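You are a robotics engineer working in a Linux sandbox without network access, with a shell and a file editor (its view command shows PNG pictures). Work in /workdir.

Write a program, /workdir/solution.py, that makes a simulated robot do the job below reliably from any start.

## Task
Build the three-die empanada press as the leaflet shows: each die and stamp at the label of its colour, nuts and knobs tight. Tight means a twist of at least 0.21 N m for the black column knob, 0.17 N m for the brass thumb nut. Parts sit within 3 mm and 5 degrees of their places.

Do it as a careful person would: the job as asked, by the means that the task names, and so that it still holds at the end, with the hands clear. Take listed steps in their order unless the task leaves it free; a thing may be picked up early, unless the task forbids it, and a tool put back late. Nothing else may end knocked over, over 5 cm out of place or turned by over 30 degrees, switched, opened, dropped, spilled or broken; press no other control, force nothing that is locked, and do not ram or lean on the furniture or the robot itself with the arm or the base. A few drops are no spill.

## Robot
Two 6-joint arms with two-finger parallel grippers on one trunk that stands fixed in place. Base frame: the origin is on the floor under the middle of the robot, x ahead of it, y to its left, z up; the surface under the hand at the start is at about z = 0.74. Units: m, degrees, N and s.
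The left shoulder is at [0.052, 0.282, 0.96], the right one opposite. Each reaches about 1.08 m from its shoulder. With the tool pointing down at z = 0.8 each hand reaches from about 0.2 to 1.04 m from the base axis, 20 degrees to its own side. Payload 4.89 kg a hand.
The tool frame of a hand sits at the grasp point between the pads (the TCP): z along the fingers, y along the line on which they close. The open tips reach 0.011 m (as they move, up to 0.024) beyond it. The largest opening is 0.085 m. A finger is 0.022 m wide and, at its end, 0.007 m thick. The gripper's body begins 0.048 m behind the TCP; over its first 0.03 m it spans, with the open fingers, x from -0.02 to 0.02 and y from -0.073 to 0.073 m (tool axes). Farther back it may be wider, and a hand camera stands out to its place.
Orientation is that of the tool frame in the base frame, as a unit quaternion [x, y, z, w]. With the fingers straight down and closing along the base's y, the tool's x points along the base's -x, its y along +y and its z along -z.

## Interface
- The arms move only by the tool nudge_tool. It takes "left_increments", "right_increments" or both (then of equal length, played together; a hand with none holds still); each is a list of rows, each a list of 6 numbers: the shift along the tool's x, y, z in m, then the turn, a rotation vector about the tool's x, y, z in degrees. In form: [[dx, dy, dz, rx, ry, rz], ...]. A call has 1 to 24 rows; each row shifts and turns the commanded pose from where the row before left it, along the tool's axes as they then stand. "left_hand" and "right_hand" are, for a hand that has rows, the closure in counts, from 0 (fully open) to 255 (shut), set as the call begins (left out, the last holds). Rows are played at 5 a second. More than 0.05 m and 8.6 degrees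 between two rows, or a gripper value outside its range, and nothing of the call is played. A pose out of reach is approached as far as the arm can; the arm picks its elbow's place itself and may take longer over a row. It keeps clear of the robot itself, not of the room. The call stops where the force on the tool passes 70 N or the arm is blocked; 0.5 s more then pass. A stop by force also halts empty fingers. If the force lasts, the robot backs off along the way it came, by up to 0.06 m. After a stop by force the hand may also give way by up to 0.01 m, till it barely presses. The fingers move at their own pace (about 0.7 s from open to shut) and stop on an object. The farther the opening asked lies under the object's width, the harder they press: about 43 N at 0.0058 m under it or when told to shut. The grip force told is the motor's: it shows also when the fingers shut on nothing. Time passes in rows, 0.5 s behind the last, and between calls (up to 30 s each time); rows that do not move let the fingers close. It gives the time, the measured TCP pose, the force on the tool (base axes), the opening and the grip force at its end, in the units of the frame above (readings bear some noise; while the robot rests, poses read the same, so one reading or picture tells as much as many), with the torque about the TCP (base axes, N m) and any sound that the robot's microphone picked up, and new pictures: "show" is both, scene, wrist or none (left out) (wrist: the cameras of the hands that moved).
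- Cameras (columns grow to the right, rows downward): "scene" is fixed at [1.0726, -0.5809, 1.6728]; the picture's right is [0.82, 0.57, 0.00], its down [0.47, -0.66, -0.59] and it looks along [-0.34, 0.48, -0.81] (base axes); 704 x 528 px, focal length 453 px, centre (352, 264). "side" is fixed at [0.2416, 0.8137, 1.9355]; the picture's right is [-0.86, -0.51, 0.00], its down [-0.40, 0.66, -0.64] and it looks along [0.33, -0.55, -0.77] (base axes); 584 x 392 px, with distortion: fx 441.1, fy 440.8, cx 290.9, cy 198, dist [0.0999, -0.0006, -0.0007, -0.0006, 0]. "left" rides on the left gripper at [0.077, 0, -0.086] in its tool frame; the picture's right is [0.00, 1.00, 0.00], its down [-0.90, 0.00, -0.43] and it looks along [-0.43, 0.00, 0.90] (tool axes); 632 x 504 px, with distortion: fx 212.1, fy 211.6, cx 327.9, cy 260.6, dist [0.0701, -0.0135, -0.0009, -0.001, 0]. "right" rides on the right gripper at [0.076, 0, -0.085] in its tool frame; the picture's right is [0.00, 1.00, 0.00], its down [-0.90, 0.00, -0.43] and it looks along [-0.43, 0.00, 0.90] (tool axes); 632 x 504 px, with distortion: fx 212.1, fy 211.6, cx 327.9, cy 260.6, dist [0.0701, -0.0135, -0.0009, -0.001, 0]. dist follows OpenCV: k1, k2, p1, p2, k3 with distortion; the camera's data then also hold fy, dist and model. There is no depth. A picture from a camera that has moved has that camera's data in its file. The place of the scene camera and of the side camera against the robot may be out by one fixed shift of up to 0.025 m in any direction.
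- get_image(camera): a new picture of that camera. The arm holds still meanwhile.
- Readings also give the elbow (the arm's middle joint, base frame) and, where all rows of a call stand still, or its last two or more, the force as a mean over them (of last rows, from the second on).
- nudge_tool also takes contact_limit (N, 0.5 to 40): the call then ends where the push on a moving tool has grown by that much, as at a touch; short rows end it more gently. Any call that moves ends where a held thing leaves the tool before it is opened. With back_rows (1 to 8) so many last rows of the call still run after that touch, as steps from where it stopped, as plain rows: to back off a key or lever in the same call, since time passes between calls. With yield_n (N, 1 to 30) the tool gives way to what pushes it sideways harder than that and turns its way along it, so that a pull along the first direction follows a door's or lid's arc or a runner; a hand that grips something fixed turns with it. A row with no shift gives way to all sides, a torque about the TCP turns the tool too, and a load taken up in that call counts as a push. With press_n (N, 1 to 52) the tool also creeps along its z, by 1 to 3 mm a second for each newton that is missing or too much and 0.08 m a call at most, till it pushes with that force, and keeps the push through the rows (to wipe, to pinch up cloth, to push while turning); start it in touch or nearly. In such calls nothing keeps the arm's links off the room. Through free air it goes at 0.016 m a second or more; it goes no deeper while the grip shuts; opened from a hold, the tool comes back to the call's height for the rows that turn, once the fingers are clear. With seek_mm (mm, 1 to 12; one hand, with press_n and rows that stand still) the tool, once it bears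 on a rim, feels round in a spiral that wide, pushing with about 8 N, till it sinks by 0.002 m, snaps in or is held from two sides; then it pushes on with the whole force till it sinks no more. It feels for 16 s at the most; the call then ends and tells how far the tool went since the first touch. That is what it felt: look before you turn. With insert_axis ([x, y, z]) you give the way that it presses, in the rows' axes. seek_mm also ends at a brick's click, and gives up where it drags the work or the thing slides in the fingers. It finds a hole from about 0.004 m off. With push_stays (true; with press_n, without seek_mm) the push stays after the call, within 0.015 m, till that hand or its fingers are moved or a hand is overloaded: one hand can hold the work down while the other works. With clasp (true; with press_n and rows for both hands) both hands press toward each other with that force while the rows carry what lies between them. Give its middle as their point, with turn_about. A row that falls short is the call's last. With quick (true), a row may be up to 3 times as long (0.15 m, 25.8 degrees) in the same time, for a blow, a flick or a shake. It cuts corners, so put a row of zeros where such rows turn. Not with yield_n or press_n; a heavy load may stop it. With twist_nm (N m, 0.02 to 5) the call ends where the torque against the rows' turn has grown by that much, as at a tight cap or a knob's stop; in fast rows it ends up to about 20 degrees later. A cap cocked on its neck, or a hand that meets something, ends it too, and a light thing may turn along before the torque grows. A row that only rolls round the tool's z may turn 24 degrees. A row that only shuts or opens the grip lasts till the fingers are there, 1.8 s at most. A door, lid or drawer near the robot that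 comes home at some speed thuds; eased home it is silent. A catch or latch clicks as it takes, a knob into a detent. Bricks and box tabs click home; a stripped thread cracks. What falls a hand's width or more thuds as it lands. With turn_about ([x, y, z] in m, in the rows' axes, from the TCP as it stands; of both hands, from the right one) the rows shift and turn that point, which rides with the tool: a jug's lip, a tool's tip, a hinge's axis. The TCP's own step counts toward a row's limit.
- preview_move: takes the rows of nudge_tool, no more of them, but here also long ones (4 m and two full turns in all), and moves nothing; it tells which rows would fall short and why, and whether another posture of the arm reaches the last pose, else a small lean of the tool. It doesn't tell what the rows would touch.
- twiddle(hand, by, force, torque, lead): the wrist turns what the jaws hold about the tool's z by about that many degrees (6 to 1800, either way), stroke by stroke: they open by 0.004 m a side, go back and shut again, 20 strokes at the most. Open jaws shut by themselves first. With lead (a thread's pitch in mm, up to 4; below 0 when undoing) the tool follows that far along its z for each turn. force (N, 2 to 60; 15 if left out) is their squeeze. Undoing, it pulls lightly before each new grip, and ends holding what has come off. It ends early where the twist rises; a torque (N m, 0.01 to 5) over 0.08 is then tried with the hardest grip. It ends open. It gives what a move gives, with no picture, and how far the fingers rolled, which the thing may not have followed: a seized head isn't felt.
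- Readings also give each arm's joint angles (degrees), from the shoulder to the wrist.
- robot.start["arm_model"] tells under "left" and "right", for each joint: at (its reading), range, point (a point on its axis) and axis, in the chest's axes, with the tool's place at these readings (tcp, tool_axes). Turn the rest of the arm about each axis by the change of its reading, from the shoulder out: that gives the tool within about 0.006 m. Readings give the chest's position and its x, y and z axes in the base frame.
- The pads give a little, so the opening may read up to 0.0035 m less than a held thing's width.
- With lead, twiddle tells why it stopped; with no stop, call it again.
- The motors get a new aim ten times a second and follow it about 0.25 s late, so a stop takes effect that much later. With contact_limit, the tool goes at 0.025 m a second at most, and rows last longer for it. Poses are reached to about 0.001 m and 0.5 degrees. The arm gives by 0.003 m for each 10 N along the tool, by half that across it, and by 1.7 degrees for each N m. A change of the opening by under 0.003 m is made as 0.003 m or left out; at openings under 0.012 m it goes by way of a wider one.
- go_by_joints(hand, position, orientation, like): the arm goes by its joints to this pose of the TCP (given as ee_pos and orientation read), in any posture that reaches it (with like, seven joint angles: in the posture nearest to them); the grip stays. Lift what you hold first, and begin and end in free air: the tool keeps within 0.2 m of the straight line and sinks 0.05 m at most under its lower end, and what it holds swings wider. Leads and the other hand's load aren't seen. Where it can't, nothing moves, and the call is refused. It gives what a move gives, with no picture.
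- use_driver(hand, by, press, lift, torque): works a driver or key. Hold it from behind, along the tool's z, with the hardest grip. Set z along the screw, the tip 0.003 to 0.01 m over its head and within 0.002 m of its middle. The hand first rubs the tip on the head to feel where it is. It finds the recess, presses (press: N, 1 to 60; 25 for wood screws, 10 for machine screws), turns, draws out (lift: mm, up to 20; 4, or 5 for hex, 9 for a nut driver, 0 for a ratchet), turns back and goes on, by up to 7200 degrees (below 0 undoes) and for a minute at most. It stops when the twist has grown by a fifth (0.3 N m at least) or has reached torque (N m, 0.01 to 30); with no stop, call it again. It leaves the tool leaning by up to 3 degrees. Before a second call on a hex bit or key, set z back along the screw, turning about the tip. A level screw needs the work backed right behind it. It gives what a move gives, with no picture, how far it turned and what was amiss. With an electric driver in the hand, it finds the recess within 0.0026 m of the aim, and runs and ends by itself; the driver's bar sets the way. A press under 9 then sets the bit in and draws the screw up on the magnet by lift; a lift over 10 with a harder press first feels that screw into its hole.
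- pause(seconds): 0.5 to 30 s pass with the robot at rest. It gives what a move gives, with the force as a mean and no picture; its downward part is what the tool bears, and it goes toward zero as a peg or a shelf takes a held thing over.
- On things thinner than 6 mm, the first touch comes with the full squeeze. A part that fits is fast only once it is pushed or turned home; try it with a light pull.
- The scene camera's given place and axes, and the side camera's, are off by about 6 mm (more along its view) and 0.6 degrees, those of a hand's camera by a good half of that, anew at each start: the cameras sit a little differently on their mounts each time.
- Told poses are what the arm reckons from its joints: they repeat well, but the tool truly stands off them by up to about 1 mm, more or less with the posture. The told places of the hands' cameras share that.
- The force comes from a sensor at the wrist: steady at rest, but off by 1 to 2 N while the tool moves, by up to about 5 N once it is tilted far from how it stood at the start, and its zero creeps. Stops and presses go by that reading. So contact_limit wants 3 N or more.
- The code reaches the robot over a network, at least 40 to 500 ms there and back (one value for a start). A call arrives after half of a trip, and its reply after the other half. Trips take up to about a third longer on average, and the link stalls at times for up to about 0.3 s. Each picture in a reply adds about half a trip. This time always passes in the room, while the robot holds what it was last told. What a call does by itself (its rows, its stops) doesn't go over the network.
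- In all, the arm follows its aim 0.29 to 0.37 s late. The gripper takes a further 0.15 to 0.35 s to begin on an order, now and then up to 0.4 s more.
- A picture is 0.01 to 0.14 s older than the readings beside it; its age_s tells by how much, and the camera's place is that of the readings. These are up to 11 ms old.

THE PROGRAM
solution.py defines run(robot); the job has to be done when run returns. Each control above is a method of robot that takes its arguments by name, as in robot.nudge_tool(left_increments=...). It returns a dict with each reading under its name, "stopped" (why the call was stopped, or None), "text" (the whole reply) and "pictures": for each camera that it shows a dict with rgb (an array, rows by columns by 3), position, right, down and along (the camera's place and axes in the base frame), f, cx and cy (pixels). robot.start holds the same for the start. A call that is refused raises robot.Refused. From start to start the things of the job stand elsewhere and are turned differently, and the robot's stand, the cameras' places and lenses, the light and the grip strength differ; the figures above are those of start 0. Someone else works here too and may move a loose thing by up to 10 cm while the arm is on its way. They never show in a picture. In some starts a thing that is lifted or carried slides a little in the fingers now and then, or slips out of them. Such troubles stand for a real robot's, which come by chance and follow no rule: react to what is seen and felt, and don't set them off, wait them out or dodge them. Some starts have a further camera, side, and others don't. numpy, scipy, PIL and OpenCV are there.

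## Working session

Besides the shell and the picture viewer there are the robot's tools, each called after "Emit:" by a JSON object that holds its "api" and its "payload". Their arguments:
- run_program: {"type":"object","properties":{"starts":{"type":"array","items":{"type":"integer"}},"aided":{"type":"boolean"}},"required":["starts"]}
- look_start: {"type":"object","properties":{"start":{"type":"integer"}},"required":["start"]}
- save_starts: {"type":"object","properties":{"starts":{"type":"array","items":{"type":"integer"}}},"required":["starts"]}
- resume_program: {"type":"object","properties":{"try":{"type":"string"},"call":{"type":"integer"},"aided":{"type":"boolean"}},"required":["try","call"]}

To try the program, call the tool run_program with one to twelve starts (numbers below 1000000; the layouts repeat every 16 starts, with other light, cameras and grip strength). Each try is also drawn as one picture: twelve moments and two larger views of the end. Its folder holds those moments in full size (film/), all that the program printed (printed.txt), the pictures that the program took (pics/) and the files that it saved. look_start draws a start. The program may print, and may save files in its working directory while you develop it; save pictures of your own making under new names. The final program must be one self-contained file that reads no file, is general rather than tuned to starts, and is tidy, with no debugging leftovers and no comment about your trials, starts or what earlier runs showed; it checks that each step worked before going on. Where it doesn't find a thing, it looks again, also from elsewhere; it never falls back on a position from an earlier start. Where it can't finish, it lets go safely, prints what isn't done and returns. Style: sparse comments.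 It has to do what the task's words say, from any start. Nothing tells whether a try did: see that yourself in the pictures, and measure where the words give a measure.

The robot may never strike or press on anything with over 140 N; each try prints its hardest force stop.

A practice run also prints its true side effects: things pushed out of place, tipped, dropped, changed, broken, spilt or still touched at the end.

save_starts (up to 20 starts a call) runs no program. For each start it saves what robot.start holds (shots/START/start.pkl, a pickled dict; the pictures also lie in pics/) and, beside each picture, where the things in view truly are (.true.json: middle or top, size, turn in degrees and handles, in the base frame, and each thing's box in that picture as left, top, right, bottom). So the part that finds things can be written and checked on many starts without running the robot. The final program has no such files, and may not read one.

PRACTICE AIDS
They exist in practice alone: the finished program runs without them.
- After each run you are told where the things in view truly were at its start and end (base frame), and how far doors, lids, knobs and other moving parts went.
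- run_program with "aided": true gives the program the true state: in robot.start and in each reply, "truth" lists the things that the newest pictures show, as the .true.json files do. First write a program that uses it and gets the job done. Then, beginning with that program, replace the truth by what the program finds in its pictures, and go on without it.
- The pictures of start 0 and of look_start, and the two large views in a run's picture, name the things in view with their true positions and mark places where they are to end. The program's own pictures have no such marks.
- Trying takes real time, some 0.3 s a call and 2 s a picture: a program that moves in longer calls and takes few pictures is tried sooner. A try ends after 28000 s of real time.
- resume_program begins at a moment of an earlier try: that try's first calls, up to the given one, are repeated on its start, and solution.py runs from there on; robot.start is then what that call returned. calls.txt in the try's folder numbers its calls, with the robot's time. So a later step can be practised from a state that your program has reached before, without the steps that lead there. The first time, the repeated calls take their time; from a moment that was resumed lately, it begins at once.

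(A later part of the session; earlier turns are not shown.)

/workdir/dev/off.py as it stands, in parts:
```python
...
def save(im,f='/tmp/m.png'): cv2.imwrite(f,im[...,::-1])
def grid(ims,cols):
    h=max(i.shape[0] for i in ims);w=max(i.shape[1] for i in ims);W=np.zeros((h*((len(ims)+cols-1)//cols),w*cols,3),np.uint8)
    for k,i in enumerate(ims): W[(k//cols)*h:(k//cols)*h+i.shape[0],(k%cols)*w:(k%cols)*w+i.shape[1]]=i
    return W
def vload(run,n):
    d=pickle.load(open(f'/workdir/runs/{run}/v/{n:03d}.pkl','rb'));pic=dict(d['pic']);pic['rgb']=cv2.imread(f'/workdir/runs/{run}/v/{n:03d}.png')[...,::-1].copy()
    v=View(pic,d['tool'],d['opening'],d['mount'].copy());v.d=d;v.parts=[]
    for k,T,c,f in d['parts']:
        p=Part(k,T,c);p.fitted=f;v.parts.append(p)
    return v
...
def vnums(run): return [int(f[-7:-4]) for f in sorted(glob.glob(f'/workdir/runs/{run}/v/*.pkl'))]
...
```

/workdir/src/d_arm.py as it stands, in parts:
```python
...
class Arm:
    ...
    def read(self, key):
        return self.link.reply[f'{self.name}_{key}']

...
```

```bash
cd /workdir; cat src/f_job.py
```

```text
# ---------------------------------------------------------------- handling parts

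class Handler:
    """Looks for parts, takes them and puts them into their seats."""

    def __init__(self, robot):
        self.link = Link(robot)
        self.arms = [Arm(self.link, 'left'), Arm(self.link, 'right')]
        self.room = Room(self.arms)
        self.flavours = None

    def note(self, *words):
        pass

    def partner(self, arm):
        return self.arms[arm is self.arms[0]]

    def go(self, arm, goal, opening=None, alone=True, **options):
        """Moves to a pose by a free way; the last stretch is felt for where it passes close to something."""
        room = self.room
        if alone:
            self.park(self.partner(arm))
        arm.trim()
        width = max(arm.opening, opening or 0)
        path = room.way(arm, arm.aim, goal, width, arm.held, arm.in_hand)
        if path is None and not arm.held and not arm.flipped:
            rest = self.resting(arm)
            legs = [room.way(arm, a, b, width) for a, b in ((arm.aim, rest), (rest, goal))]
            path = legs[0] + legs[1] if all(legs) else None
        if path is None:
            raise Failed(f'no free way for the {arm.name} arm')
        width, load = arm.opening if opening is None else opening, room.load(arm.held, arm.in_hand)
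        close = []
        while len(path) > 1 and room.free(arm, path[-1], width, room.others(), 8 * MM, 8 * MM, load) is None:
            close.insert(0, path.pop())
        if not close:
            return arm.move(path, opening=opening, quick=not arm.held, **options)
        arm.move(path, opening=opening, quick=not arm.held)
        return arm.move(close, contact_limit=9, **options)

    def resting(self, arm):
        q = joints_for(arm.side, pose([0.47, 0.68 * arm.side, 1.08], tool_axes(40 * arm.side, 10, 0)))
        q[6] = np.clip(arm.read('joint angles')[6], -165, 165)
        return arm_at(arm.side, q)[0]

    def park(self, arm):
        if not arm.parked:
            self.go(arm, self.resting(arm), alone=False)
            arm.parked = True

    def look_from(self, arm, point, heading, lean, spin, **options):
        """A view from about this pose, or None where the arm cannot get there."""
        for swing in (0, 10, 20, -10, 30, -20):
            T = pose(point, tool_axes(heading + swing * arm.side, lean, spin))
            if self.room.free(arm, T, WIDE, self.room.others(), 0.015, 0.022) is not None:
                return self.go(arm, T, WIDE if arm.opening < 0.08 else None, look=True, **options)
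        return None

    # ------------------------------------------------------------ survey

    def survey(self):
        room, views = self.room, {arm: [] for arm in self.arms}
        room.table, room.base, room.parts = TABLE_Z + 0.055, None, []
        for arm in self.arms:
            arm.mount[:] = 0

        def look(arm, *where, **options):
            view = self.look_from(arm, *where, **options)
            if view:
                views[arm].append(view)

        def all_views():
            return [view for arm in self.arms for view in views[arm]]

        for x, lean in ((0.72, 12), (0.8, 25)):
            for arm, y in itertools.product(self.arms, (0.2, 0.48)):
                look(arm, [x, 0.03 + y * arm.side, 1.0], 0, lean, 0, alone=False)
                arm.parked = True
            found = find_base(all_views(), TABLE_Z)
            if found:
                break
        else:
            raise Failed('the base of the press is not in sight')
        base, self.flavours = found
        room.base = Part('base', base)
        room.base.fitted = True
        facing = yaw_of(base) + 90
        for arm in self.arms:
            for across, back, z, heading, lean, spin in (
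                    (0.06, 0.07, 0.14, 0, 25, 0), (0.11, 0.04, 0.16, 0, 20, -90), (0.08, 0.11, 0.105, 10, 45, 180),
                    (-0.04, 0.12, 0.105, -8, 45, 180)):
                look(arm, apply(base, [-across * arm.side, -back, z]), facing + heading * arm.side, lean,
                     spin * arm.side)
            near = Plane(views[arm][2:], base[2, 3] + SHAPES['base'].top, base[:2, 3] - 0.2, base[:2, 3] + 0.2)
            room.base.T = rough = calibrate(views[arm], find_labels(near, base)[1], self.flavours, 5 * MM)
            spots = apply(rough, [[x * arm.side, -0.018, SHAPES['base'].top] for x in STATIONS[1::-1]])
            felt = shifted(rough, UP * self.touch(arm, spots, 6 * MM))
            self.note('rough', rough[:3, 3] / MM, (felt - rough)[2, 3] / MM)
            for y in (0.2, 0.46):
                look(arm, [base[0, 3] - 0.27, 0.03 + y * arm.side, 0.97], 15 * arm.side, 25, 180)
            arm.parked = True
            arm.frames['base'] = calibrate(views[arm], felt, self.flavours, 0)
            self.note('cal', arm.name, arm.frames['base'][:3, 3] / MM, yaw_of(arm.frames['base']),
                      arm.mount[:3] / MM, np.degrees(arm.mount[3:]))
        a, b = (arm.frames['base'] for arm in self.arms)
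        room.base.T = between(a, b, 1, 90)[0]
        room.base.T[:3, 3] = (a + b)[:3, 3] / 2
        room.table = room.base.T[2, 3]
        room.parts = detect(STOCK, all_views(), room.table, [room.base])
        for x, y in ((0.62, 0.33), (0.82, 0.42), (0.66, 0.08), (0.62, 0.55)):
            missing = self.missing()
            if not missing:
                break
            self.note('missing', missing)
            for arm in self.arms:
                look(arm, [x, 0.03 + y * arm.side, 0.93], 10 * arm.side, 35, 180)
            room.parts += detect(missing, all_views(), room.table, room.others())
        room.mark_bench()
        for arm in self.arms:
            arm.parked = False

    def missing(self):
        left = {kind: count - sum(p.kind == kind for p in self.room.parts) for kind, count in STOCK.items()}
        return {kind: count for kind, count in left.items() if count}

    # ------------------------------------------------------------ keeping track

    def still_there(self, part, views, reaches=(7, 4, 2.5, 1.5)):
        """Updates the pose of a loose part. Returns whether it lies about where it was."""
        T, share, count = fit(part.shape, part.T, views, lying_freely(part.shape), self.room.others(part), reaches)
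        self.note('refit', part, (T - part.T)[:2, 3] / MM, wrap(yaw_of(T) - yaw_of(part.T)), share, count)
        part.lost = share < 0.5 or (share < 0.75 and not could_be(part.kind, tint_of(part.shape, T, views)))
        stayed = not part.lost and apart(T, part.T) < 5 * MM and abs(wrap(yaw_of(T) - yaw_of(part.T))) < 6
        part.squared &= stayed
        if not part.lost:
            part.T = T
        return stayed

    def neighbours_stayed(self, part, view):
        """Whether the loose parts around this one are still where the plan took them to be."""
        stayed = True
        for other in self.room.others(part):
            if other.fitted or other.lost or apart(other.T, part.T) > 0.17 + other.shape.radius / 2:
                continue
            points = apply(other.T, np.vstack([other.shape.face, other.shape.corners]))
            if view.shows(points, self.room.others(other)).mean() < 0.85:
                continue
            share = fit(other.shape, other.T, [view], leeway((3, 3, 0), (0, 0, 2 * bool(other.shape.period))),
                        self.room.others(other))[1]
            if share < 0.36:
                self.note('neighbour', other, share)
                was = other.T
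                with contextlib.suppress(Failed):
                    self.find_again(other)
                stayed = False
                other.lost = other.T is was
        return stayed

    def read_shank(self, part):
        """Finds how the square shank under a stamp's head is turned."""
        arm = self.arms[int(part.T[1, 3] < 0)]
        views = [self.look_from(arm, part.T[:3, 3] + 0.062 * UP, heading * arm.side, 35, 0)
                 for heading in (-40, -12, 16)]
        views = [view for view in views if view]
        if not self.still_there(part, views) and part.lost:
            return
        spread = leeway((0.4, 0.4, 0.4), (0, 0, 8))
        fits = [fit(SHAPES['shank'], part.T @ pose(R=rz(a)), views, spread, self.room.others(part), (2.5, 1.5, 1.5))
                for a in range(0, 90, 9)]
        T = pose(part.T[:3, 3], max(fits, key=lambda f: f[1])[0][:3, :3])
        T, share, count = fit(SHAPES['shank'], T, views, spread, self.room.others(part), (1.5, 1.5, 1.5))
        self.note('shank', part, wrap(yaw_of(T), 90), share, count)
        if share < 0.35:
            raise Failed(f'the shank of the {part} cannot be made out')
        part.T, part.squared = pose(part.T[:3, 3], T[:3, :3]), True

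    def find_again(self, part):
        """Looks for a part that is not where it was, first nearby and then all over the table."""
        room, centre, views = self.room, part.T[:2, 3].copy(), []
        known = room.others(part)
        sides = sorted(self.arms, key=lambda a: -a.side * centre[1])
        x, y = min(max(centre[0] - 0.16, 0.55), 0.82), centre[1]
        nearby = [(sides[0], x, y + dy) for dy in (0, 0.13, -0.13)]
        far = [(arm, x, 0.03 + y * arm.side) for arm in sides for x, y in ((0.6, 0.12), (0.8, 0.3), (0.6, 0.48))]
        for k, (arm, x, y) in enumerate(nearby + far):
            view = self.look_from(arm, [x, y, 0.96], 10 * arm.side, 25, 180)
            if view is None:
                continue
            views.append(view)
            low, high = (centre - 0.22, centre + 0.22) if k < len(nearby) else (BENCH_LOW, BENCH_HIGH)
            for other in detect({part.kind: STOCK[part.kind]}, views, room.table, known, low, high):
                if other.colour == part.colour:
                    self.note('found', part, other.T[:2, 3], other.info)
                    part.T, part.lost, part.squared = other.T, False, False
                    return
        raise Failed(f'the {part} is not in sight')

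    def check_hold(self, arm, view):
        """Measures how the part sits in the fingers. Returns whether that is about as it was taken to."""
        part = arm.held
        T = view.tool @ arm.in_hand
        closing = view.tool[:3, 1]
        axes = rz(math.degrees(math.atan2(closing[1], closing[0])) - 90)
        twist = {'pad': 3, 'platen': 2}.get(part.kind, 0.3 if part.shape.period else 0)
        spread = leeway((3, 0.4, 1.5), (0.5, 2, twist))
        seen, share, count = fit(part.shape, T, [view], spread, close=True, axes=axes)
        first = share
        if share < 0.56:
            pads = apply(view.tool, UP * (tip_reach(arm.opening) - 8 * MM))
            tilts = (0, -5, 5, -11, 11) if part.shape.period else (0,)
            turns = {'pad': (0, -8, 8), 'platen': np.arange(-18, 19, 1.5)}.get(part.kind, (0,))
            for x, tilt, turn in itertools.product((0, -4, 4, -8, 8) if len(turns) < 4 else (0,), tilts, turns):
                seed = moved(T, leeway((x, 0, 0), (0, tilt, turn)), pads, axes)
                other = fit(part.shape, seed, [view], spread, close=True, axes=axes)
                if other[1] > max(share, first + 0.15) and other[2] > 0.6 * count:
                    seen, share = other[:2]
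        self.note('hold', part, (seen - T)[:3, 3] @ axes / MM, np.degrees(rotvec((seen @ inverse(T))[:3, :3])) @ axes,
                  first, share, count)
        if share < 0.35 and count > 12:
            raise Failed(f'the {part} does not sit in the fingers as it should')
        if share < 0.45:
            return True
        if tilt_of(seen) < 2.5:
            seen = turned(seen, rz(yaw_of(seen)) @ seen[:3, :3].T, apply(seen, part.shape.centre))
        arm.in_hand = inverse(view.tool) @ seen
        return np.linalg.norm(apply(seen, part.shape.corners) - apply(T, part.shape.corners), axis=1).max() < 5 * MM

    # ------------------------------------------------------------ taking and leaving

    def take(self, part, seat):
        """Brings the part into a hand that can reach the seat. Returns that arm and the part's target pose."""
        for _ in range(8):
            if part.lost:
                self.find_again(part)
            if part.kind == 'stamp' and not part.squared:
                self.read_shank(part)
                if part.lost:
                    continue
            grip, target, direct = self.room.plan(part, seat)
            arm = grip.arm
            self.note('plan', part, grip.family, grip.heading, 'direct' if direct else target[:2, 3])
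            view = self.go(arm, self.viewpoint(part, grip), WIDE, look=True)
            if not self.still_there(part, [view]) or not self.neighbours_stayed(part, view):
                continue
            self.grasp(part, grip)
            if direct:
                return arm, target
            self.set_down(arm, target)
        raise Failed(f'the {part} could not be taken')

    def viewpoint(self, part, grip):
        """A pose over the grip, stood up where the camera would otherwise see the part from the side."""
        T = shifted(part.T @ grip.G, UP * 0.045)
        if T[2, 0] < -0.1:
            upright = T @ pose(R=ry(-math.degrees(math.asin(T[2, 0]))))
            if self.room.free(grip.arm, upright, WIDE, self.room.others(), 0.01) is not None:
                return upright
        return T

    def grasp(self, part, grip):
        arm, goal = grip.arm, part.T @ grip.G
        top = part.T[2, 3] + part.shape.height
        ready = shifted(goal, UP * np.clip(top - goal[2, 3] + 0.032, 0.012, 0.04))
        arm.move([shifted(goal, UP * 0.045), ready], opening=grip.opening)
        if arm.feel(arm.trimmed(goal), 6, 4.5 * MM) and arm.tool[2, 3] > goal[2, 3] + 3 * MM:
            arm.move([shifted(goal, UP * 0.05)])
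            raise Failed(f'the fingers met something above the {part}')
        arm.move([], opening=SHUT)
        self.note('grasp', part, (arm.tool - goal)[:3, 3] / MM, arm.opening / MM, arm.read('finger_force'))
        if not -4 * MM < arm.opening - grip.width < 2.5 * MM or arm.opening < 2 * MM:
            arm.move([shifted(goal, UP * 0.05)], opening=grip.opening)
            raise Failed(f'the fingers missed the {part}')
        arm.held, arm.held_width, arm.in_hand = part, arm.opening, inverse(arm.tool) @ part.T
        arm.in_hand[1, 3] = inverse(grip.G)[1, 3]

    def let_go(self, arm, rise=0.04, **options):
        part, arm.held = arm.held, None
        part.T = arm.tool @ arm.in_hand
        return arm.move(between(arm.aim, shifted(arm.aim, UP * rise), 0.015, 8),
                        opening=min(WIDE, arm.held_width + 10 * MM), **options)

    def set_down(self, arm, T):
        part, goal = arm.held, T @ inverse(arm.in_hand)
        self.go(arm, shifted(goal, UP * 0.016))
        arm.feel(shifted(goal, -UP * 2 * MM), 4, 2 * MM)
        self.let_go(arm)
        part.T, part.squared = pose(np.r_[part.T[:2, 3], self.room.table], rz(yaw_of(part.T))), False

    def put_aside(self, arm):
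        """Stands the held part on the nearest free spot of the table."""
        room, part, now = self.room, arm.held, arm.tool @ arm.in_hand
        grip = Grip(arm, inverse(arm.in_hand), arm.held_width, 0)
        for spot, swing in itertools.product(room.vacant(part, now[:2, 3]), (0, 25, -25, 50, -50)):
            T = spot @ pose(R=rz(yaw_of(now) + swing))
            if room.has_room(part, T) and list(room.rated([grip], T, part, 8 * MM, 3 * MM)):
                if room.carries(part, grip, now, T):
                    return self.set_down(arm, T)
        raise Failed(f'there is no spot for the {part}')

    def locate_platen(self, arm, views, doubt):
        """Measures where the platen, which has play on its columns, sits as this arm reckons it."""
        platen = next(p for p in self.room.parts if p.kind == 'platen')
        T = arm.frames.get('platen', arm.frames['base']) @ pose(UP * PLATEN_Z)
        others = self.room.others(platen)
        if arm.held:
            others.append(Part(arm.held.kind, views[0].tool @ arm.in_hand))
        seen, share, count = fit(platen.shape, T, views, leeway((doubt, doubt, doubt / 3), (0, 0, doubt / 3)), others,
                                 (2.5, 1.5, 1.5))
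        self.note('platen', arm.name, (seen - T)[:3, 3] / MM, wrap(yaw_of(seen) - yaw_of(T)), share, count)
        arm.frames['platen'] = (seen if share > 0.5 and count > 40 else T) @ pose(-UP * PLATEN_Z)

    def insert(self, arm, seat, planned):
        """Lowers the held part into its seat. Returns the seat as this arm reckons it."""
        part = arm.held

        def target():
            return arm.frames[seat.support] @ inverse(self.room.base.T) @ planned

        def above(height):
            return shifted(target() @ inverse(arm.in_hand), UP * height)

        for search in (4, 7):
            view = self.go(arm, above(seat.entry + 12 * MM), look=not arm.flipped)
            for _ in range(3):
                if not view or self.check_hold(arm, view):
                    break
                if self.room.free(arm, above(seat.release + 2 * MM), arm.opening, self.room.others(), 0) is None:
                    raise Failed(f'the {part} has slid too far in the fingers')
                view = arm.move(between(arm.aim, above(seat.entry + 12 * MM), 3 * MM, 1), look=True)
            if view and seat.support == 'platen':
                self.locate_platen(arm, [view], 0.5)
            arm.move([arm.trimmed(above(seat.entry + 5 * MM))], contact_limit=9)
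            if apart(arm.tool, arm.aim) > 0.35 * MM:
                arm.move([arm.trimmed(above(seat.entry + 3 * MM), 0.7)])
            arm.trim(0.5)
            if self.sink(arm, seat, target(), search) < seat.sure:
                return target()
            arm.move([above(seat.entry + 12 * MM)])
        raise Failed(f'the {part} did not go in')

    def sink(self, arm, seat, target, search):
        """Goes down, and feels for the way in where the part stands on a rim. Returns the gap that is left."""
        def gap():
            return (arm.tool @ arm.in_hand - target)[2, 3]

        before, seeks = 1.0, 0
        while gap() > seat.release + seat.slack and seeks < 2:
            sinking, before = gap() < before - 1.5 * MM, gap()
            if sinking and not seat.entry - 1.5 * MM < before < seat.entry + MM:
                goal = shifted(arm.aim, -UP * (before - (seat.release or -1.5 * MM)))
                arm.feel(goal, 5, (4 if before > 0.025 else 2) * MM)
                self.note('down', gap() / MM, (arm.tool @ arm.in_hand - target)[:2, 3] / MM, arm.force)
            else:
                arm.play([], rest=2, press_n=8, seek_mm=search, insert_axis=arm.down_axis())
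                self.note('seek', gap() / MM, (arm.tool @ arm.in_hand - target)[:2, 3] / MM, arm.force)
                seeks += 1
        return gap()

    def sits(self, part, target, view):
        """Whether the picture shows the part at the target."""
        spread = leeway((2, 2, 3), (3, 3, 3 if part.shape.period else 0))
        T, share, count = fit(part.shape, target, [view], spread, self.room.others(part))
        self.note('inspect', part, (T - target)[:3, 3] / MM, tilt_of(T), wrap(yaw_of(T) - yaw_of(target)), share, count)
        return share > 0.45 and apart(T, target) < 4.5 * MM and tilt_of(T) < 5

    def confirm(self, arm, part, target, view=None):
        """Makes sure that a part sits in its place, looking from elsewhere too; if not, it counts as lost."""
        if view and self.sits(part, target, view):
            return
        for swing in (20, -20):
            view = self.look_from(arm, target[:3, 3] + UP * (part.shape.height + 0.05),
                                  yaw_of(self.room.base.T) + 90 + swing, 45, 180)
            if view and self.sits(part, target, view):
                return
        part.fitted, part.lost = False, True
        raise Failed(f'the {part} is not in its place')

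    def touch(self, arm, points, doubt=3 * MM, force=4):
        """Presses on one of the points with the shut finger tips. Returns how far above it they came to rest."""
        options, depth = [], doubt + force * 0.9 * MM
        for point, swing, (lean, spin, cost) in itertools.product(points, range(-60, 61, 10), STANCES):
            goal = pads_at(point, swing, lean, spin, SHUT)
            q = arm.joints(shifted(goal, -UP * depth))
            if q is not None and q[3] > 15:
                strain = max(0, 35 - q[3]) / 15 + np.abs(q - arm.read('joint angles')).max() / 60
                options.append((cost + strain, goal))
        for _, goal in sorted(options, key=lambda o: o[0]):
            if self.room.free(arm, shifted(goal, UP * 0.01), SHUT, self.room.others(), 7.5 * MM, -1) is not None:
                break
        else:
            raise Failed('the finger tips cannot get to the spot')
        self.go(arm, shifted(goal, UP * (doubt + 8 * MM)), SHUT)
        if not arm.feel(shifted(goal, -UP * depth), force, 2 * MM, rest=1):
            arm.move([shifted(goal, UP * 0.03)])
            raise Failed('the finger tips felt nothing')
        height = arm.tool[2, 3] - goal[2, 3]
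        self.note('touch', height / MM, arm.force)
        arm.move([shifted(goal, UP * 0.03)])
        return height
```

```bash
cd /workdir; cat src/f_more.py src/g_steps.py dev/hook.py dev/mk.sh dev/off.py dev/dry.py dev/ed.py
```

```text
# ---------------------------------------------------------------- turning knobs and nuts

class Strokes:
    """One hand that turns a knob or a nut clockwise, lets go, and goes back for the next stroke."""

    def __init__(self, part, T, grips, travel, pitch):
        self.part, self.T, self.travel, self.run_down = part, T, travel, 360 * travel / pitch
        self.arm, self.grip, self.span = grips[0].arm, grips[0], 8.0 * (len(grips) - 1)
        self.marks = np.linspace(0, self.span, math.ceil(self.span / 20) + 1)
        self.zero = np.zeros(len(self.marks))

    def at(self, angle, further=0.0):
        sunk = self.travel * min(1.0, (self.part.turned + further) / self.run_down)
        return shifted(spun(self.T @ self.grip.G, -angle, self.T[:3, 3]), -UP * sunk)

    def angle(self):
        return self.span / 2 - wrap(yaw_of(self.arm.tool @ inverse(self.at(0))) + self.span / 2)

    def twist(self):
        arm = self.arm
        moment = arm.read('moment') + np.cross(arm.tool[:3, 3] - self.T[:3, 3], arm.read('wrist_force'))
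        return moment[2] - np.interp(self.angle(), self.marks, self.zero)

    def take_zero(self):
        """The sensor's zero shifts with the posture, so it is read along the stroke with the fingers open."""
        readings = []
        for angle in self.marks[::-1]:
            self.arm.move([self.at(angle)], rest=1)
            readings.insert(0, self.twist())
        self.zero = np.array(readings)

    def go_back(self):
        angle = self.angle()
        self.part.turned += angle
        self.arm.move([self.at(a) for a in np.r_[np.arange(angle, 0, -16)[1:], 0]], opening=self.grip.opening,
                      quick=True, rest=1)
        self.arm.trim()
        self.zero += 0.5 * self.twist()

    def turn(self, needed):
        """One stroke. Returns whether it met resistance."""
        rise = (self.zero - np.minimum.accumulate(self.zero)).max()
        stopped = self.arm.play([self.at(a, a) for a in np.arange(8, self.span + 1, 8)], opening=SHUT,
                                twist_nm=0.85 * needed + rise)
        self.note('turn', self.part.turned, self.angle(), self.twist(), self.arm.opening / MM, bool(stopped))
        if abs(self.arm.opening - self.grip.width) > 5 * MM:
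            raise Failed(f'the {self.part} is not between the fingers')
        return bool(stopped) or self.twist() > 0.8 * needed

    def tighten(self, needed):
        """Turns in small steps, reading the twist at rest. Returns whether it rose well above the needed one."""
        twists = []
        for angle in np.arange(3, min(self.span, 70), 3):
            self.arm.play([self.at(angle)], opening=None if twists else SHUT, rest=1)
            twists.append(self.twist())
            if min(twists[-2:]) > 1.7 * needed and len(twists) > 1 or len(twists) > 6 and max(twists) < 0.6 * needed:
                break
        self.note('creep', self.part.turned, np.round(twists, 2), self.arm.opening / MM)
        return np.sort(twists)[-2] > 1.3 * needed

    def run(self, needed):
        """Goes on until the part is tight, or has had far more turns than its thread needs."""
        limit = max(self.part.turned, self.run_down) + 900
        while self.part.turned < limit:
            resisted = self.turn(needed)
            self.go_back()
            if self.part.turned > self.run_down * (0.7 if resisted else 1.05):
                if self.tighten(needed):
                    return True
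                self.go_back()
        return False


class Fitter(Handler):
    """Also turns knobs and nuts, and passes the bar from hand to hand."""

    def screw(self, part, seat, travel, pitch, needed):
        """Runs a knob or a nut down its thread and tightens it."""
        grips = self.room.stroke(part, shifted(seat.T, -UP * travel))
        arm = grips[0].arm
        T = arm.frames[seat.support] @ seat.local
        strokes = Strokes(part, T, grips, travel, pitch)
        strokes.note = self.note
        self.go(arm, shifted(strokes.at(strokes.span), UP * 0.03), strokes.grip.opening)
        arm.feel(arm.trimmed(strokes.at(strokes.span)), 6)
        strokes.take_zero()
        self.note('stroke', arm.name, strokes.span, strokes.grip.G[2, 2], np.round(strokes.zero, 2))
        try:
            tight = strokes.run(needed)
        finally:
            view = arm.move([shifted(arm.aim, UP * 0.04)], opening=strokes.grip.opening, look=True)
        if not tight:
            raise Failed(f'the {part} did not come tight')
        part.T, T = shifted(seat.T, -UP * travel), shifted(T, -UP * travel)
        self.confirm(arm, part, T, view)
        if self.touch(arm, apply(T, [UP * part.shape.height]), 7 * MM) > 2.5 * MM:
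            raise Failed(f'the {part} has not gone all the way down')

    # ------------------------------------------------------------ from hand to hand

    def level_grip(self, arm, seat):
        """A level grip on the faces of the bar, for a press too far away to reach from above."""
        options = []
        for swing in (0, 12, -12, 24, -24):
            G = pose([0, 8 * MM, 5 * MM], tool_axes(90 + swing, 90, -90 * arm.side))
            G = G @ pose(-UP * tip_reach(10 * MM))
            q = [joints_for(arm.side, shifted(seat.T @ G, UP * z), True) for z in (0.01, 0.06)]
            if all(j is not None and j[3] > 20 for j in q):
                options.append((abs(swing) / 24 + abs(q[0][5] + 90) / 30, G))
        return min(options, key=lambda o: o[0], default=None)

    def hand_over(self, part, seat):
        """Has one hand pick the bar up by its end and give it to the other one, whose wrist is turned over."""
        room = self.room
        takers = [(arm, self.level_grip(arm, seat)) for arm in self.arms]
        takers = sorted((t for t in takers if t[1]), key=lambda t: t[1][0] + t[0].side * part.T[1, 3] / 0.1)
        if not takers:
            raise Failed(f'no hand reaches the place of the {part}')
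        taker, (_, G) = takers[0]
        giver = self.partner(taker)
        meeting = Seat(room, part.kind, 'base', (0, 0, 0), 0, 0, period=180,
                       grips=[((-60 * giver.side, 0), 1.5, 24, (90 - 90 * giver.side,))])
        meeting.arms = [giver]
        meeting.T = pose([min(0.8, room.base.T[0, 3] - 0.17), 0, room.table + 0.125], room.base.T[:3, :3])
        _, T = self.take(part, meeting)
        for _ in range(2):
            self.check_hold(giver, self.go(giver, T @ inverse(giver.in_hand), look=True))
        giver.move([giver.trimmed(T @ inverse(giver.in_hand))])
        between_arms = taker.frames['base'] @ inverse(giver.frames['base'])
        goal = between_arms @ meeting.T @ G
        taker.change_wrist(self.level_rest(taker), True)
        room.block_with(giver)
        self.go(taker, goal @ pose(-0.06 * UP), 0.035, alone=False)
        room.blocker = None
        if taker.feel(taker.trimmed(goal), 5, 5 * MM):
            raise Failed(f'the fingers met the {part} in passing it over')
        taker.move([], opening=SHUT)
        self.note('taken', taker.opening / MM, taker.force, giver.force)
        if not 6 * MM < taker.opening < 12.5 * MM:
            raise Failed(f'the fingers missed the {part}')
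        giver.held = None
        taker.held, taker.held_width, taker.in_hand = part, taker.opening, inverse(G)
        view = giver.move([shifted(giver.aim, UP * 0.06)], opening=0.05, look=True)
        T = inverse(between_arms) @ taker.tool @ taker.in_hand
        seen, share, count = fit(part.shape, T, [view], leeway((3, 3, 1), (0, 0, 3)), reaches=(6, 3, 1.5, 1.5))
        self.note('passed', (seen - T)[:3, 3] / MM, wrap(yaw_of(seen) - yaw_of(T)), share, count)
        if share > 0.45:
            taker.in_hand = inverse(taker.tool) @ between_arms @ shifted(seen, UP * (T - seen)[2, 3])
        room.block_with(taker)
        self.park(giver)
        room.blocker = None
        return taker

    def level_rest(self, arm):
        return pose([0.7, 0.42 * arm.side, 1.04], tool_axes(0, 90, -90 * arm.side))

    def right_wrist(self, arm):
        """Turns a wrist back that has been turned over."""
        if arm.flipped:
            self.go(arm, self.level_rest(arm), alone=False)
            arm.change_wrist(pose([0.62, 0.45 * arm.side, 1.05], tool_axes(0, 20, 0)), False)

# ---------------------------------------------------------------- the job

class Job(Fitter):
    def seat(self, kind, support, x, y, z, **more):
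        return Seat(self.room, kind, support, (x, y * MM, z * MM), **more)

    def choose(self, kind, colour=None):
        loose = [p for p in self.room.parts if p.kind == kind and not p.fitted and colour in (None, p.colour)]
        if not loose:
            raise Failed(f'no loose {kind} is in sight')
        return max(loose, key=lambda p: (p.lost, p.T[1, 3]))

    def place(self, seat, colour=None, tamp=None):
        part = self.choose(seat.kind, colour)
        arm, planned = self.take(part, seat)
        target = self.insert(arm, seat, planned)
        view = self.let_go(arm, look=True)
        part.T, part.fitted = planned, True
        if tamp and all(self.touch(arm, apply(target, np.array([tamp]) * MM), force=f) > 2.5 * MM for f in (6, 12)):
            part.fitted, part.T = False, shifted(planned, UP * seat.release)
            raise Failed(f'the {part} has not gone all the way down')
        self.confirm(arm, part, target, view)
        return part

    def die(self, k):
        if k == 1:
            seat = self.seat('die', 'base', STATIONS[k], 0, 18, entry=7, sure=8, release=6.5, period=360,
                             grips=SHALLOW_DIE_GRIP)
            self.place(seat, self.flavours[k], tamp=(0, -17, 20))
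        else:
            self.place(self.seat('die', 'base', STATIONS[k], 0, 18, entry=7, sure=3.5, period=360), self.flavours[k])

    def pad(self, k):
        seat = self.seat('pad', 'base', STATIONS[k], 2.8, 27, entry=11, sure=9, release=6.5, period=360)
        self.place(seat, tamp=(0, 2, 12))

    def spring(self, k):
        self.place(self.seat('spring', 'base', COLUMNS[k], 0, 18, entry=85, sure=10))

    def platen(self):
        self.place(self.seat('platen', 'base', 0, 0, PLATEN_Z / MM, entry=35, sure=8, slack=5, period=360))

    def collar(self, k):
        self.place(self.seat('collar', 'base', COLUMNS[k], 0, 83.5, entry=19.5, sure=10))

    def fasten(self, seat, travel, pitch, needed):
        started = [p for p in self.room.parts if p.kind == seat.kind and p.fitted and apart(p.T, seat.T) < 5 * MM]
        self.screw(started[0] if started else self.place(seat), seat, travel * MM, pitch * MM, needed)

    def knob(self, k):
        self.fasten(self.seat('knob', 'base', COLUMNS[k], 0, 99.5, entry=4, sure=2.4), 7, 1.25, 0.21)

    def find_platen(self):
        base = self.room.base.T
        for arm in sorted(self.arms, key=lambda a: a.parked):
            views = [self.look_from(arm, apply(base, [x * arm.side, -0.03, 0.165]), yaw_of(base) + 90, 45, 180)
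                     for x in (-0.06, 0.02)]
            self.locate_platen(arm, [view for view in views if view], 1.5)

    def stamp(self, k):
        self.place(self.seat('stamp', 'platen', STATIONS[k], 0, 60, entry=22, sure=8, period=90), self.flavours[k])

    def bar(self):
        part = self.choose('bar')
        seat = self.seat('bar', 'platen', 0, 0, 94, entry=21, sure=8, period=180)
        if self.room.finals(part, seat) and not CFG.get('handover'):
            self.place(seat)
            return
        seat = self.seat('bar', 'platen', 0, 0, 94, entry=21, sure=17, release=13.5)
        arm = self.hand_over(part, seat)
        self.insert(arm, seat, seat.T)
        arm.held = None
        arm.move([arm.aim @ pose(-0.004 * k * UP) for k in range(1, 11)], opening=15 * MM)
        part.T, part.fitted = seat.T, True
        self.right_wrist(arm)
        self.touch(arm, apply(arm.frames['platen'] @ seat.local, [[0, 0, 10 * MM]]), 12 * MM)

    def nut(self, k):
        self.fasten(self.seat('nut', 'platen', STUDS[k], 0, 111, entry=4, sure=2.4), 7, 1.0, 0.17)

    def steps(self):
        return ([('look the table over', self.survey, ())]
                + [(f'die {k + 1}', self.die, (k,)) for k in (0, 2, 1)]
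                + [(f'pad {k + 1}', self.pad, (k,)) for k in range(3)]
                + [(f'spring {k + 1}', self.spring, (k,)) for k in range(2)]
                + [('platen', self.platen, ())]
                + [(f'collar {k + 1}', self.collar, (k,)) for k in range(2)]
                + [(f'knob {k + 1}', self.knob, (k,)) for k in range(2)]
                + [('look at the platen', self.find_platen, ())]
                + [(f'stamp {k + 1}', self.stamp, (k,)) for k in range(3)]
                + [('bar', self.bar, ())]
                + [(f'nut {k + 1}', self.nut, (k,)) for k in range(2)])

    def recover(self):
        """Gets the hands empty and clear after a step has gone wrong."""
        self.room.blocker = None
        for arm in self.arms:
            with contextlib.suppress(Failed):
                if arm.held:
                    self.put_aside(arm)
            with contextlib.suppress(Failed):
                self.right_wrist(arm)

    def attempt(self, name, step, arguments):
        for _ in range(5):
            try:
                step(*arguments)
                return True
            except Failed as trouble:
                print(f'{name}: {trouble}')
                self.note('TROUBLE', name, trouble)
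                self.recover()
        return False

    def build(self, first=0):
        steps = self.steps()[first:]
        while steps and self.attempt(*steps[0]):
            self.done(steps.pop(0)[0])
        for arm in self.arms:
            with contextlib.suppress(Failed):
                self.park(arm)
        print('not done: ' + ', '.join(step[0] for step in steps) if steps else 'the press is built')

    def done(self, name):
        pass


def run(robot):
    Job(robot).build()


# ---- development hooks (not part of the final program)
import pickle, os, time, traceback, glob, json
CFG=json.load(open('/workdir/dev/cfg.json'))
def fmt(w):
    if isinstance(w,np.ndarray): return '['+' '.join('%.4g'%round(float(x),3 if np.abs(w).max()<1.2 and len(w)==2 else 2 if np.abs(w).max()<1 else 1) for x in w.ravel())+']'
    if isinstance(w,(float,np.floating)): return '%.2f'%w
    if isinstance(w,tuple): return '('+','.join(fmt(x) for x in w)+')'
    return str(w)
N=[0];LOG=[None]
def _note(self,*w):
    LOG[0].write('%d %.0f '%(N[0],self.link.reply['time'])+' '.join(fmt(x) for x in w)+'\n');LOG[0].flush()
Handler.note=_note
_call=Link.call
def call(self,control,**a):
    r=_call(self,control,**a);N[0]+=1
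    ex=[l for l in r['text'].split('\n') if not l.startswith(('left_','right_','chest','time','left joints','right joints')) and 'changed by as much as was asked' not in l]
    if ex: LOG[0].write('%d    ! %s\n'%(N[0],' | '.join(ex)[:230]))
    return r
Link.call=call
_view=Arm.view
def view(self):
    v=_view(self);os.makedirs('v',exist_ok=True)
    pic=dict(self.link.reply['pictures'][self.name]);cv2.imwrite('v/%03d.png'%N[0],np.asarray(pic.pop('rgb'))[...,2::-1])
    room=JOB[0].room
    pickle.dump(dict(pic=pic,tool=v.tool,opening=v.opening,mount=self.mount.copy(),arm=self.name,in_hand=self.in_hand,held=self.held and self.held.kind,parts=[(p.kind,p.T,p.colour,p.fitted) for p in room.others()]),open('v/%03d.pkl'%N[0],'wb'))
    return v
Arm.view=view
JOB=[None]
def dump(job,name):
    r=job.room
    st=dict(n=N[0],step=job.index,flav=job.flavours,table=r.table,base=r.base.T,bench=r.bench,spots=r.spots,parts=[{k:v for k,v in p.__dict__.items() if k!='shape'} for p in r.parts],
      arms=[dict(mount=a.mount,frames=a.frames,parked=a.parked,aim=a.aim,flipped=a.flipped) for a in job.arms])
    pickle.dump(st,open('state_%03d.pkl'%N[0],'wb'))
def restore(job,st):
    r=job.room;job.flavours=st['flav'];r.table=st['table'];r.base=Part('base',st['base']);r.base.fitted=True;r.bench=st['bench'];r.spots=st['spots']
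    for d in st['parts']:
        p=Part(d['kind'],d['T']);p.__dict__.update(d);r.parts.append(p)
    for a,d in zip(job.arms,st['arms']): a.__dict__.update(d)
    N[0]=st['n'];job.index=st['step']-CFG.get('back',0)
def _done(self,name):
    self.index+=1;self.note('DONE',name,'cpu %.0f'%time.process_time());dump(self,name)
    if name==CFG.get('until'): raise KeyboardInterrupt
Job.done=_done
if CFG.get('noscrew'): Fitter.screw=lambda self,part,*a:None
def run(robot):
    LOG[0]=open('log.txt','w');job=JOB[0]=Job(robot);job.index=0
    if robot.start['time']>0:
        best=None
        for f in glob.glob('/workdir/runs/*/state_*.pkl'):
            st=pickle.load(open(f,'rb'))
            d=sum(np.linalg.norm(a['aim'][:3,3]-b.tool[:3,3]) for a,b in zip(st['arms'],job.arms))
            if any(f.startswith('/workdir/runs/%s/state_%03d'%tuple(x)) for x in CFG.get('resume',[])) and (best is None or d<best[0]): best=(d,st,f)
        restore(job,best[1]);job.note('resumed',best[2],best[0])
    try:
        if CFG.get('script'): exec(open('/workdir/dev/'+CFG['script']).read(),dict(globals(),job=job,robot=robot))
        else: job.build(job.index)
    except KeyboardInterrupt: pass
    except Exception:
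        LOG[0].write(traceback.format_exc()[-900:]);print(traceback.format_exc()[-200:])
    LOG[0].close()
#!/bin/bash
# usage: mk.sh '<cfg json>'
cd /workdir; echo "${1:-{\}}" > dev/cfg.json; cat src/[a-z]_*.py dev/hook.py > solution.py; python3 -c "import ast;ast.parse(open('solution.py').read())"; cat dev/cfg.json
import glob,json,pickle,sys,time,re
for f in sorted(glob.glob('/workdir/src/[a-c]_*.py')): exec(compile(open(f).read(),f,'exec'))
def mount_tool(arm):
    A=np.array([[0,1,0],[-0.903,0,-0.43],[-0.43,0,0.903]]).T;u,_,v=np.linalg.svd(A)
    return pose([0.0765,0,-0.0855],u@v)
def load(path,mount=None,w=0.085):
    c=json.load(open(path.replace('.png','.json')));c['rgb']=cv2.imread(path)[...,::-1].copy()
    u,_,v=np.linalg.svd(np.array([c['right'],c['down'],c['along']],float).T)
    tool=pose(c['position'],u@v)@inverse(mount_tool(0))
    return View(c,tool,w,np.zeros(6) if mount is None else mount)
def truth(s):
    T={}
    for f in glob.glob(f'/workdir/shots/{s%16}/pics/*.true.json'):
        for t in json.load(open(f))['things']: T[(t['name'],tuple(t['centre']))]=t
    out=[]
    for t in T.values():
        n=t['name'].split();k={'platen':'platen'}.get(n[-1],n[-1])
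        out.append(Part(k,pose([t['centre'][0],t['centre'][1],0.74],rz(t['yaw'])),n[0] if k in('die','stamp') else None))
    return out
def draw(v,parts,scale=2,close=False,im=None,col=(255,0,255)):
    if im is None: im=cv2.resize(v.rgb,None,fx=scale,fy=scale,interpolation=cv2.INTER_CUBIC)
    for p in parts:
        P,_=p.shape.edges_seen(apply(inverse(p.T),v.camera[:3,3]));P=apply(p.T,P)
        if not len(P): continue
        ok=v.shows(P,[o for o in parts if o is not p],close)
        for u in (v.project(P)[ok]+0.5)*scale-0.5: cv2.circle(im,tuple(int(round(x)) for x in u),1 if scale>2 else 0,col,-1)
    return im
def save(im,f='/tmp/m.png'): cv2.imwrite(f,im[...,::-1])
def grid(ims,cols):
    h=max(i.shape[0] for i in ims);w=max(i.shape[1] for i in ims);W=np.zeros((h*((len(ims)+cols-1)//cols),w*cols,3),np.uint8)
    for k,i in enumerate(ims): W[(k//cols)*h:(k//cols)*h+i.shape[0],(k%cols)*w:(k%cols)*w+i.shape[1]]=i
    return W
def vload(run,n):
    d=pickle.load(open(f'/workdir/runs/{run}/v/{n:03d}.pkl','rb'));pic=dict(d['pic']);pic['rgb']=cv2.imread(f'/workdir/runs/{run}/v/{n:03d}.png')[...,::-1].copy()
    v=View(pic,d['tool'],d['opening'],d['mount'].copy());v.d=d;v.parts=[]
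    for k,T,c,f in d['parts']:
        p=Part(k,T,c);p.fitted=f;v.parts.append(p)
    return v
def state(run,n=None):
    f=sorted(glob.glob(f'/workdir/runs/{run}/state_*.pkl'))
    return pickle.load(open(f[0] if n is None else f[n],'rb'))
def vnums(run): return [int(f[-7:-4]) for f in sorted(glob.glob(f'/workdir/runs/{run}/v/*.pkl'))]
def held(run,n,s=2,box=None):
    v=vload(run,n);p=Part(v.d['held'],v.tool@v.d['in_hand']);im=draw(v,[p],s,close=True)
    if box:
        u=v.project(apply(p.T,[p.shape.centre]))[0].astype(int);im=im[(u[1]-box)*s:(u[1]+box)*s,(u[0]-box)*s:(u[0]+box)*s]
    return im
exec(open('fake.py').read())
exec(open('off.py').read().split("def mount_tool")[0].split('\n')[0]);src=open('off.py').read();exec(src[src.index('def truth('):src.index('def draw(')])
B=pickle.load(open('bases.pkl','rb'))
class Dry(Job):
    def survey(self):
        r=self.room;r.base=Part('base',pose([*B[S%16],0.74],rz(-90)));r.base.fitted=True;r.parts=truth(S);self.flavours=FLAVOURS
        rng=np.random.default_rng(S)
        if S>=16:
            for p in r.parts:
                if p.kind!='platen' and p.kind!='bar': p.T=p.T@pose(R=rz(rng.uniform(0,360)))
        r.mark_bench()
        for k in('nut','nut','knob'):
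            while 1:
                p=Part(k,pose([rng.uniform(B[S%16][0]-0.3,0.95),rng.uniform(-0.45,-0.05),0.74]))
                if not any(clash(p,o,0.03) for o in r.others()): break
            r.parts.append(p)
        r.mark_bench()
        for a in self.arms: a.frames['base']=r.base.T
    def note(self,*w):
        if w[0]=='plan': self.log.append('%s:%s%d/%d%s'%(w[1].kind[:2],w[2][0][0],w[2][3],w[2][4]//180,'' if isinstance(w[4],str) else '*'))
    def still_there(self,*a,**k): return True
    def neighbours_stayed(self,*a): return True
    def locate_platen(self,arm,*a): arm.frames['platen']=arm.frames['base']
    def read_shank(self,part):
        arm=self.arms[int(part.T[1,3]<0)]
        for h in(-35,5):
            if not self.look_from(arm,part.T[:3,3]+0.075*UP,h*arm.side,35,0): self.log.append('NOLOOK')
        part.squared=True
    def screw(self,part,seat,travel,*a):
        g=self.room.stroke(part,shifted(part.T,-UP*travel));self.log.append('[%s%d/%d]'%(g[0].arm.name[0],np.degrees(np.arccos(-g[0].G[2,2])),8*len(g)-8))
        self.go(g[0].arm,shifted(part.T@g[0].G,UP*0.03),g[0].opening);part.T=shifted(part.T,-UP*travel)
    def hand_over(self,part,seat):
        self.log.append('HAND');return Job.hand_over(self,part,seat)
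    def check_hold(self,*a): pass
    def sits(self,*a): return True
    def grasp(self,part,grip): self.link.robot.width=grip.width;Job.grasp(self,part,grip);self.link.robot.width=0.01
    def done(self,n): pass
Arm.view=lambda s:True
CFG={}
fit=lambda sh,T,*a,**k:(T,1,1)
def feel(self,goal,limit=5,step=0.003,**o):
    self.play(between(self.aim,goal,step,2));return self.held is None and self.opening>0 and False
Arm.feel=feel
_t=Handler.touch
def touch(self,arm,point,doubt=0.003,force=4):
    self.link.robot.width=0
    try: _t(self,arm,point,doubt,force)
    except Failed as e:
        if 'nothing' not in str(e): raise
    return 0
Handler.touch=touch
if __name__=='__main__':
  for S in map(int,sys.argv[1:]):
    f=Fake(pickle.load(open(f'/workdir/shots/{S%16}/start.pkl','rb')));j=Dry(f);j.log=[];t0=time.time()
    try: j.build()
    except Failed as e: j.log.append('FAIL '+str(e))
    print(S,'%.0fs rows %d calls %d'%(time.time()-t0,f.rows,f.calls),' '.join(j.log[next((i for i,l in enumerate(j.log) if l[:2]=='kn'),0):] if len(sys.argv)>3 else j.log),flush=True)
def sub(p,a,b):
    p='/workdir/src/'+p+'.py' if '/' not in p else p
    s=open(p).read();assert s.count(a)==1,(p,s.count(a),a);open(p,'w').write(s.replace(a,b))
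def cut(p,a,z,b):
    p='/workdir/src/'+p+'.py' if '/' not in p else p
    s=open(p).read();assert s.count(a)==1,(p,s.count(a),a);i=s.index(a);j=s.index(z,i+1) if z else len(s);open(p,'w').write(s[:i]+b+s[j:])
```

```bash
cd /workdir; ls runs | tail -30; for s in 17 20 26 28; do echo == $s; grep -E "TROUBLE|left the|thud|found|DONE" runs/023_start$s/log.txt | cut -c1-200 | tail -14; done
```

```text
011_start2
012_start0
013_start2
014_start0
014_start13
014_start14
014_start2
015_start0
015_start13
015_start14
015_start2
016_start13
017_start13
018_start13
019_start13
020_start14
021_start14
022_start13
023_start17
023_start19
023_start20
023_start21
023_start22
023_start23
023_start24
023_start25
023_start26
023_start27
023_start28
023_start31
== 17
141 474 DONE spring 2 cpu 33
151 509 DONE platen cpu 36
169 569 DONE collar 1 cpu 39
176    ! stopped in row 5 (right hand): the held thing left the tool; the commanded pose is now the measured one
176 592 TROUBLE collar 2 the collar slipped out of the right hand
177 597 found collar [0.827 -0.343] (0.91,0.94,[-0.26 0.48 0.58])
185 621 DONE collar 2 cpu 43
201 680 DONE knob 1 cpu 47
207 703 TROUBLE knob 2 the knob has slid too far in the fingers
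216 733 TROUBLE knob 2 the knob has slid too far in the fingers
225 763 TROUBLE knob 2 the knob has slid too far in the fingers
233 790 TROUBLE knob 2 the knob has slid too far in the fingers
242    ! stopped in row 6 (right hand): the held thing left the tool; the commanded pose is now the measured one
242 818 TROUBLE knob 2 the knob slipped out of the right hand
== 20
24 73 DONE look the table over cpu 26
35 122 DONE die 1 cpu 26
53 168 DONE die 3 cpu 28
66 196 DONE die 2 cpu 28
71    ! stopped in row 22 (left hand): the held thing left the tool; the commanded pose is now the measured one
71 214 TROUBLE pad 1 the left arm was stopped: stopped in row 22 (left hand): the held thing left the tool; the commanded pose is now the measured one
86 279 TROUBLE pad 1 the pad has slid too far in the fingers
118 408 TROUBLE pad 1 the pad did not go in
139 504 TROUBLE pad 1 the pad did not go in
161 608 TROUBLE pad 1 the pad did not go in
== 26
122 403 DONE spring 1 cpu 48
131 436 DONE spring 2 cpu 50
143 473 DONE platen cpu 53
153 505 DONE collar 1 cpu 56
159    ! stopped in row 5 (right hand): the held thing left the tool; the commanded pose is now the measured one
159 524 TROUBLE collar 2 the collar slipped out of the right hand
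160 528 found collar [0.916 -0.275] (0.91,0.87,[-0.24 0.5 0.54])
169 551 DONE collar 2 cpu 59
175 573 TROUBLE knob 1 the knob has slid too far in the fingers
177    ! heard: thud | stopped in row 21 (right hand): the held thing left the tool; the commanded pose is now the measured one
177 585 TROUBLE knob 1 no free way for the right arm
177 585 TROUBLE knob 1 no free way for the right arm
177 585 TROUBLE knob 1 no free way for the right arm
177 585 TROUBLE knob 1 no free way for the right arm
== 28
83 260 DONE pad 1 cpu 30
89 286 found pad [0.646 0.286] (0.87,0.91,[0.2 0.02 0.08])
102 321 DONE pad 2 cpu 32
114 349 DONE pad 3 cpu 33
124 382 DONE spring 1 cpu 35
130    ! stopped in row 6 (right hand): the held thing left the tool; the commanded pose is now the measured one
130 403 TROUBLE spring 2 the spring slipped out of the right hand
133 419 found spring [0.772 0.158] (0.51,0.59,[-0.23 0.01 0.01])
137 442 found spring [0.767 0.145] (0.64,0.56,[-0.62 0.01 -0])
145 480 found spring [1.06 0.101] (0.39,0.57,[-0.38 0.15 0.15])
145 480 TROUBLE spring 2 no way to take the spring
145 480 TROUBLE spring 2 no way to take the spring
145 480 TROUBLE spring 2 no way to take the spring
145 480 TROUBLE spring 2 no way to take the spring
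```

View /workdir/start0/pics/000_scene.png

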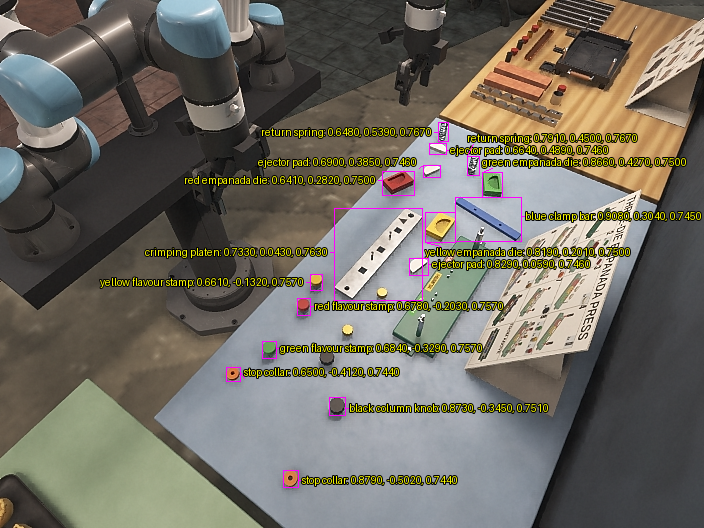

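```bash
cd /workdir/dev; cat > /tmp/a.py <<'E'
exec(open('off.py').read())
print(vnums('023_start28')[-14:], vnums('023_start19')[-14:], vnums('023_start26')[-5:])
ims=[vload('023_start28',n).rgb for n in (131,133,134)]+[vload('023_start19',n).rgb for n in vnums('023_start19')[-1:]]
save(grid(ims,2))
E
python3 /tmp/a.py; head -c 900 /workdir/shots/0/pics/000_scene.true.json
```

```text
[111, 117, 121, 124, 126, 133, 135, 137, 139, 141, 142, 143, 144, 145] [214, 216, 219, 220, 222, 225, 226, 227, 228, 229, 231, 234, 235, 237] [161, 165, 169, 171, 175]
{"time_s": 0.0, "things": [{"name": "red empanada die", "centre": [0.641, 0.282, 0.75], "size": [0.076, 0.048, 0.02], "yaw": 66.0, "tilt": 0, "foot_top_z": [0.74, 0.76], "box": [382, 171, 414, 195]}, {"name": "ejector pad", "centre": [0.69, 0.385, 0.746], "size": [0.054, 0.027, 0.012], "yaw": -113.0, "tilt": 0, "foot_top_z": [0.74, 0.752], "box": [423, 165, 440, 177]}, {"name": "red flavour stamp", "centre": [0.678, -0.203, 0.757], "size": [0.028, 0.028, 0.034], "yaw": -96.0, "tilt": 0, "foot_top_z": [0.74, 0.774], "box": [297, 298, 310, 315]}, {"name": "yellow empanada die", "centre": [0.819, 0.201, 0.75], "size": [0.076, 0.048, 0.02], "yaw": -90.0, "tilt": 0, "foot_top_z": [0.74, 0.76], "box": [425, 212, 455, 242]}, {"name": "ejector pad", "centre": [0.664, 0.489, 0.746], "size": [0.054, 0.027, 0.012], "yaw": -178.0, "tilt": 0, "foot_top_z": [0.74, 0.752], "box": [429, 143, 446, 154]},Traceback (most recent call last):
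  File "/tmp/a.py", line 3, in <module>
    ims=[vload('023_start28',n).rgb for n in (131,133,134)]+[vload('023_start19',n).rgb for n in vnums('023_start19')[-1:]]
         ~~~~~^^^^^^^^^^^^^^^^^
  File "<string>", line 34, in vload
FileNotFoundError: [Errno 2] No such file or directory: '/workdir/runs/023_start28/v/131.pkl'
```

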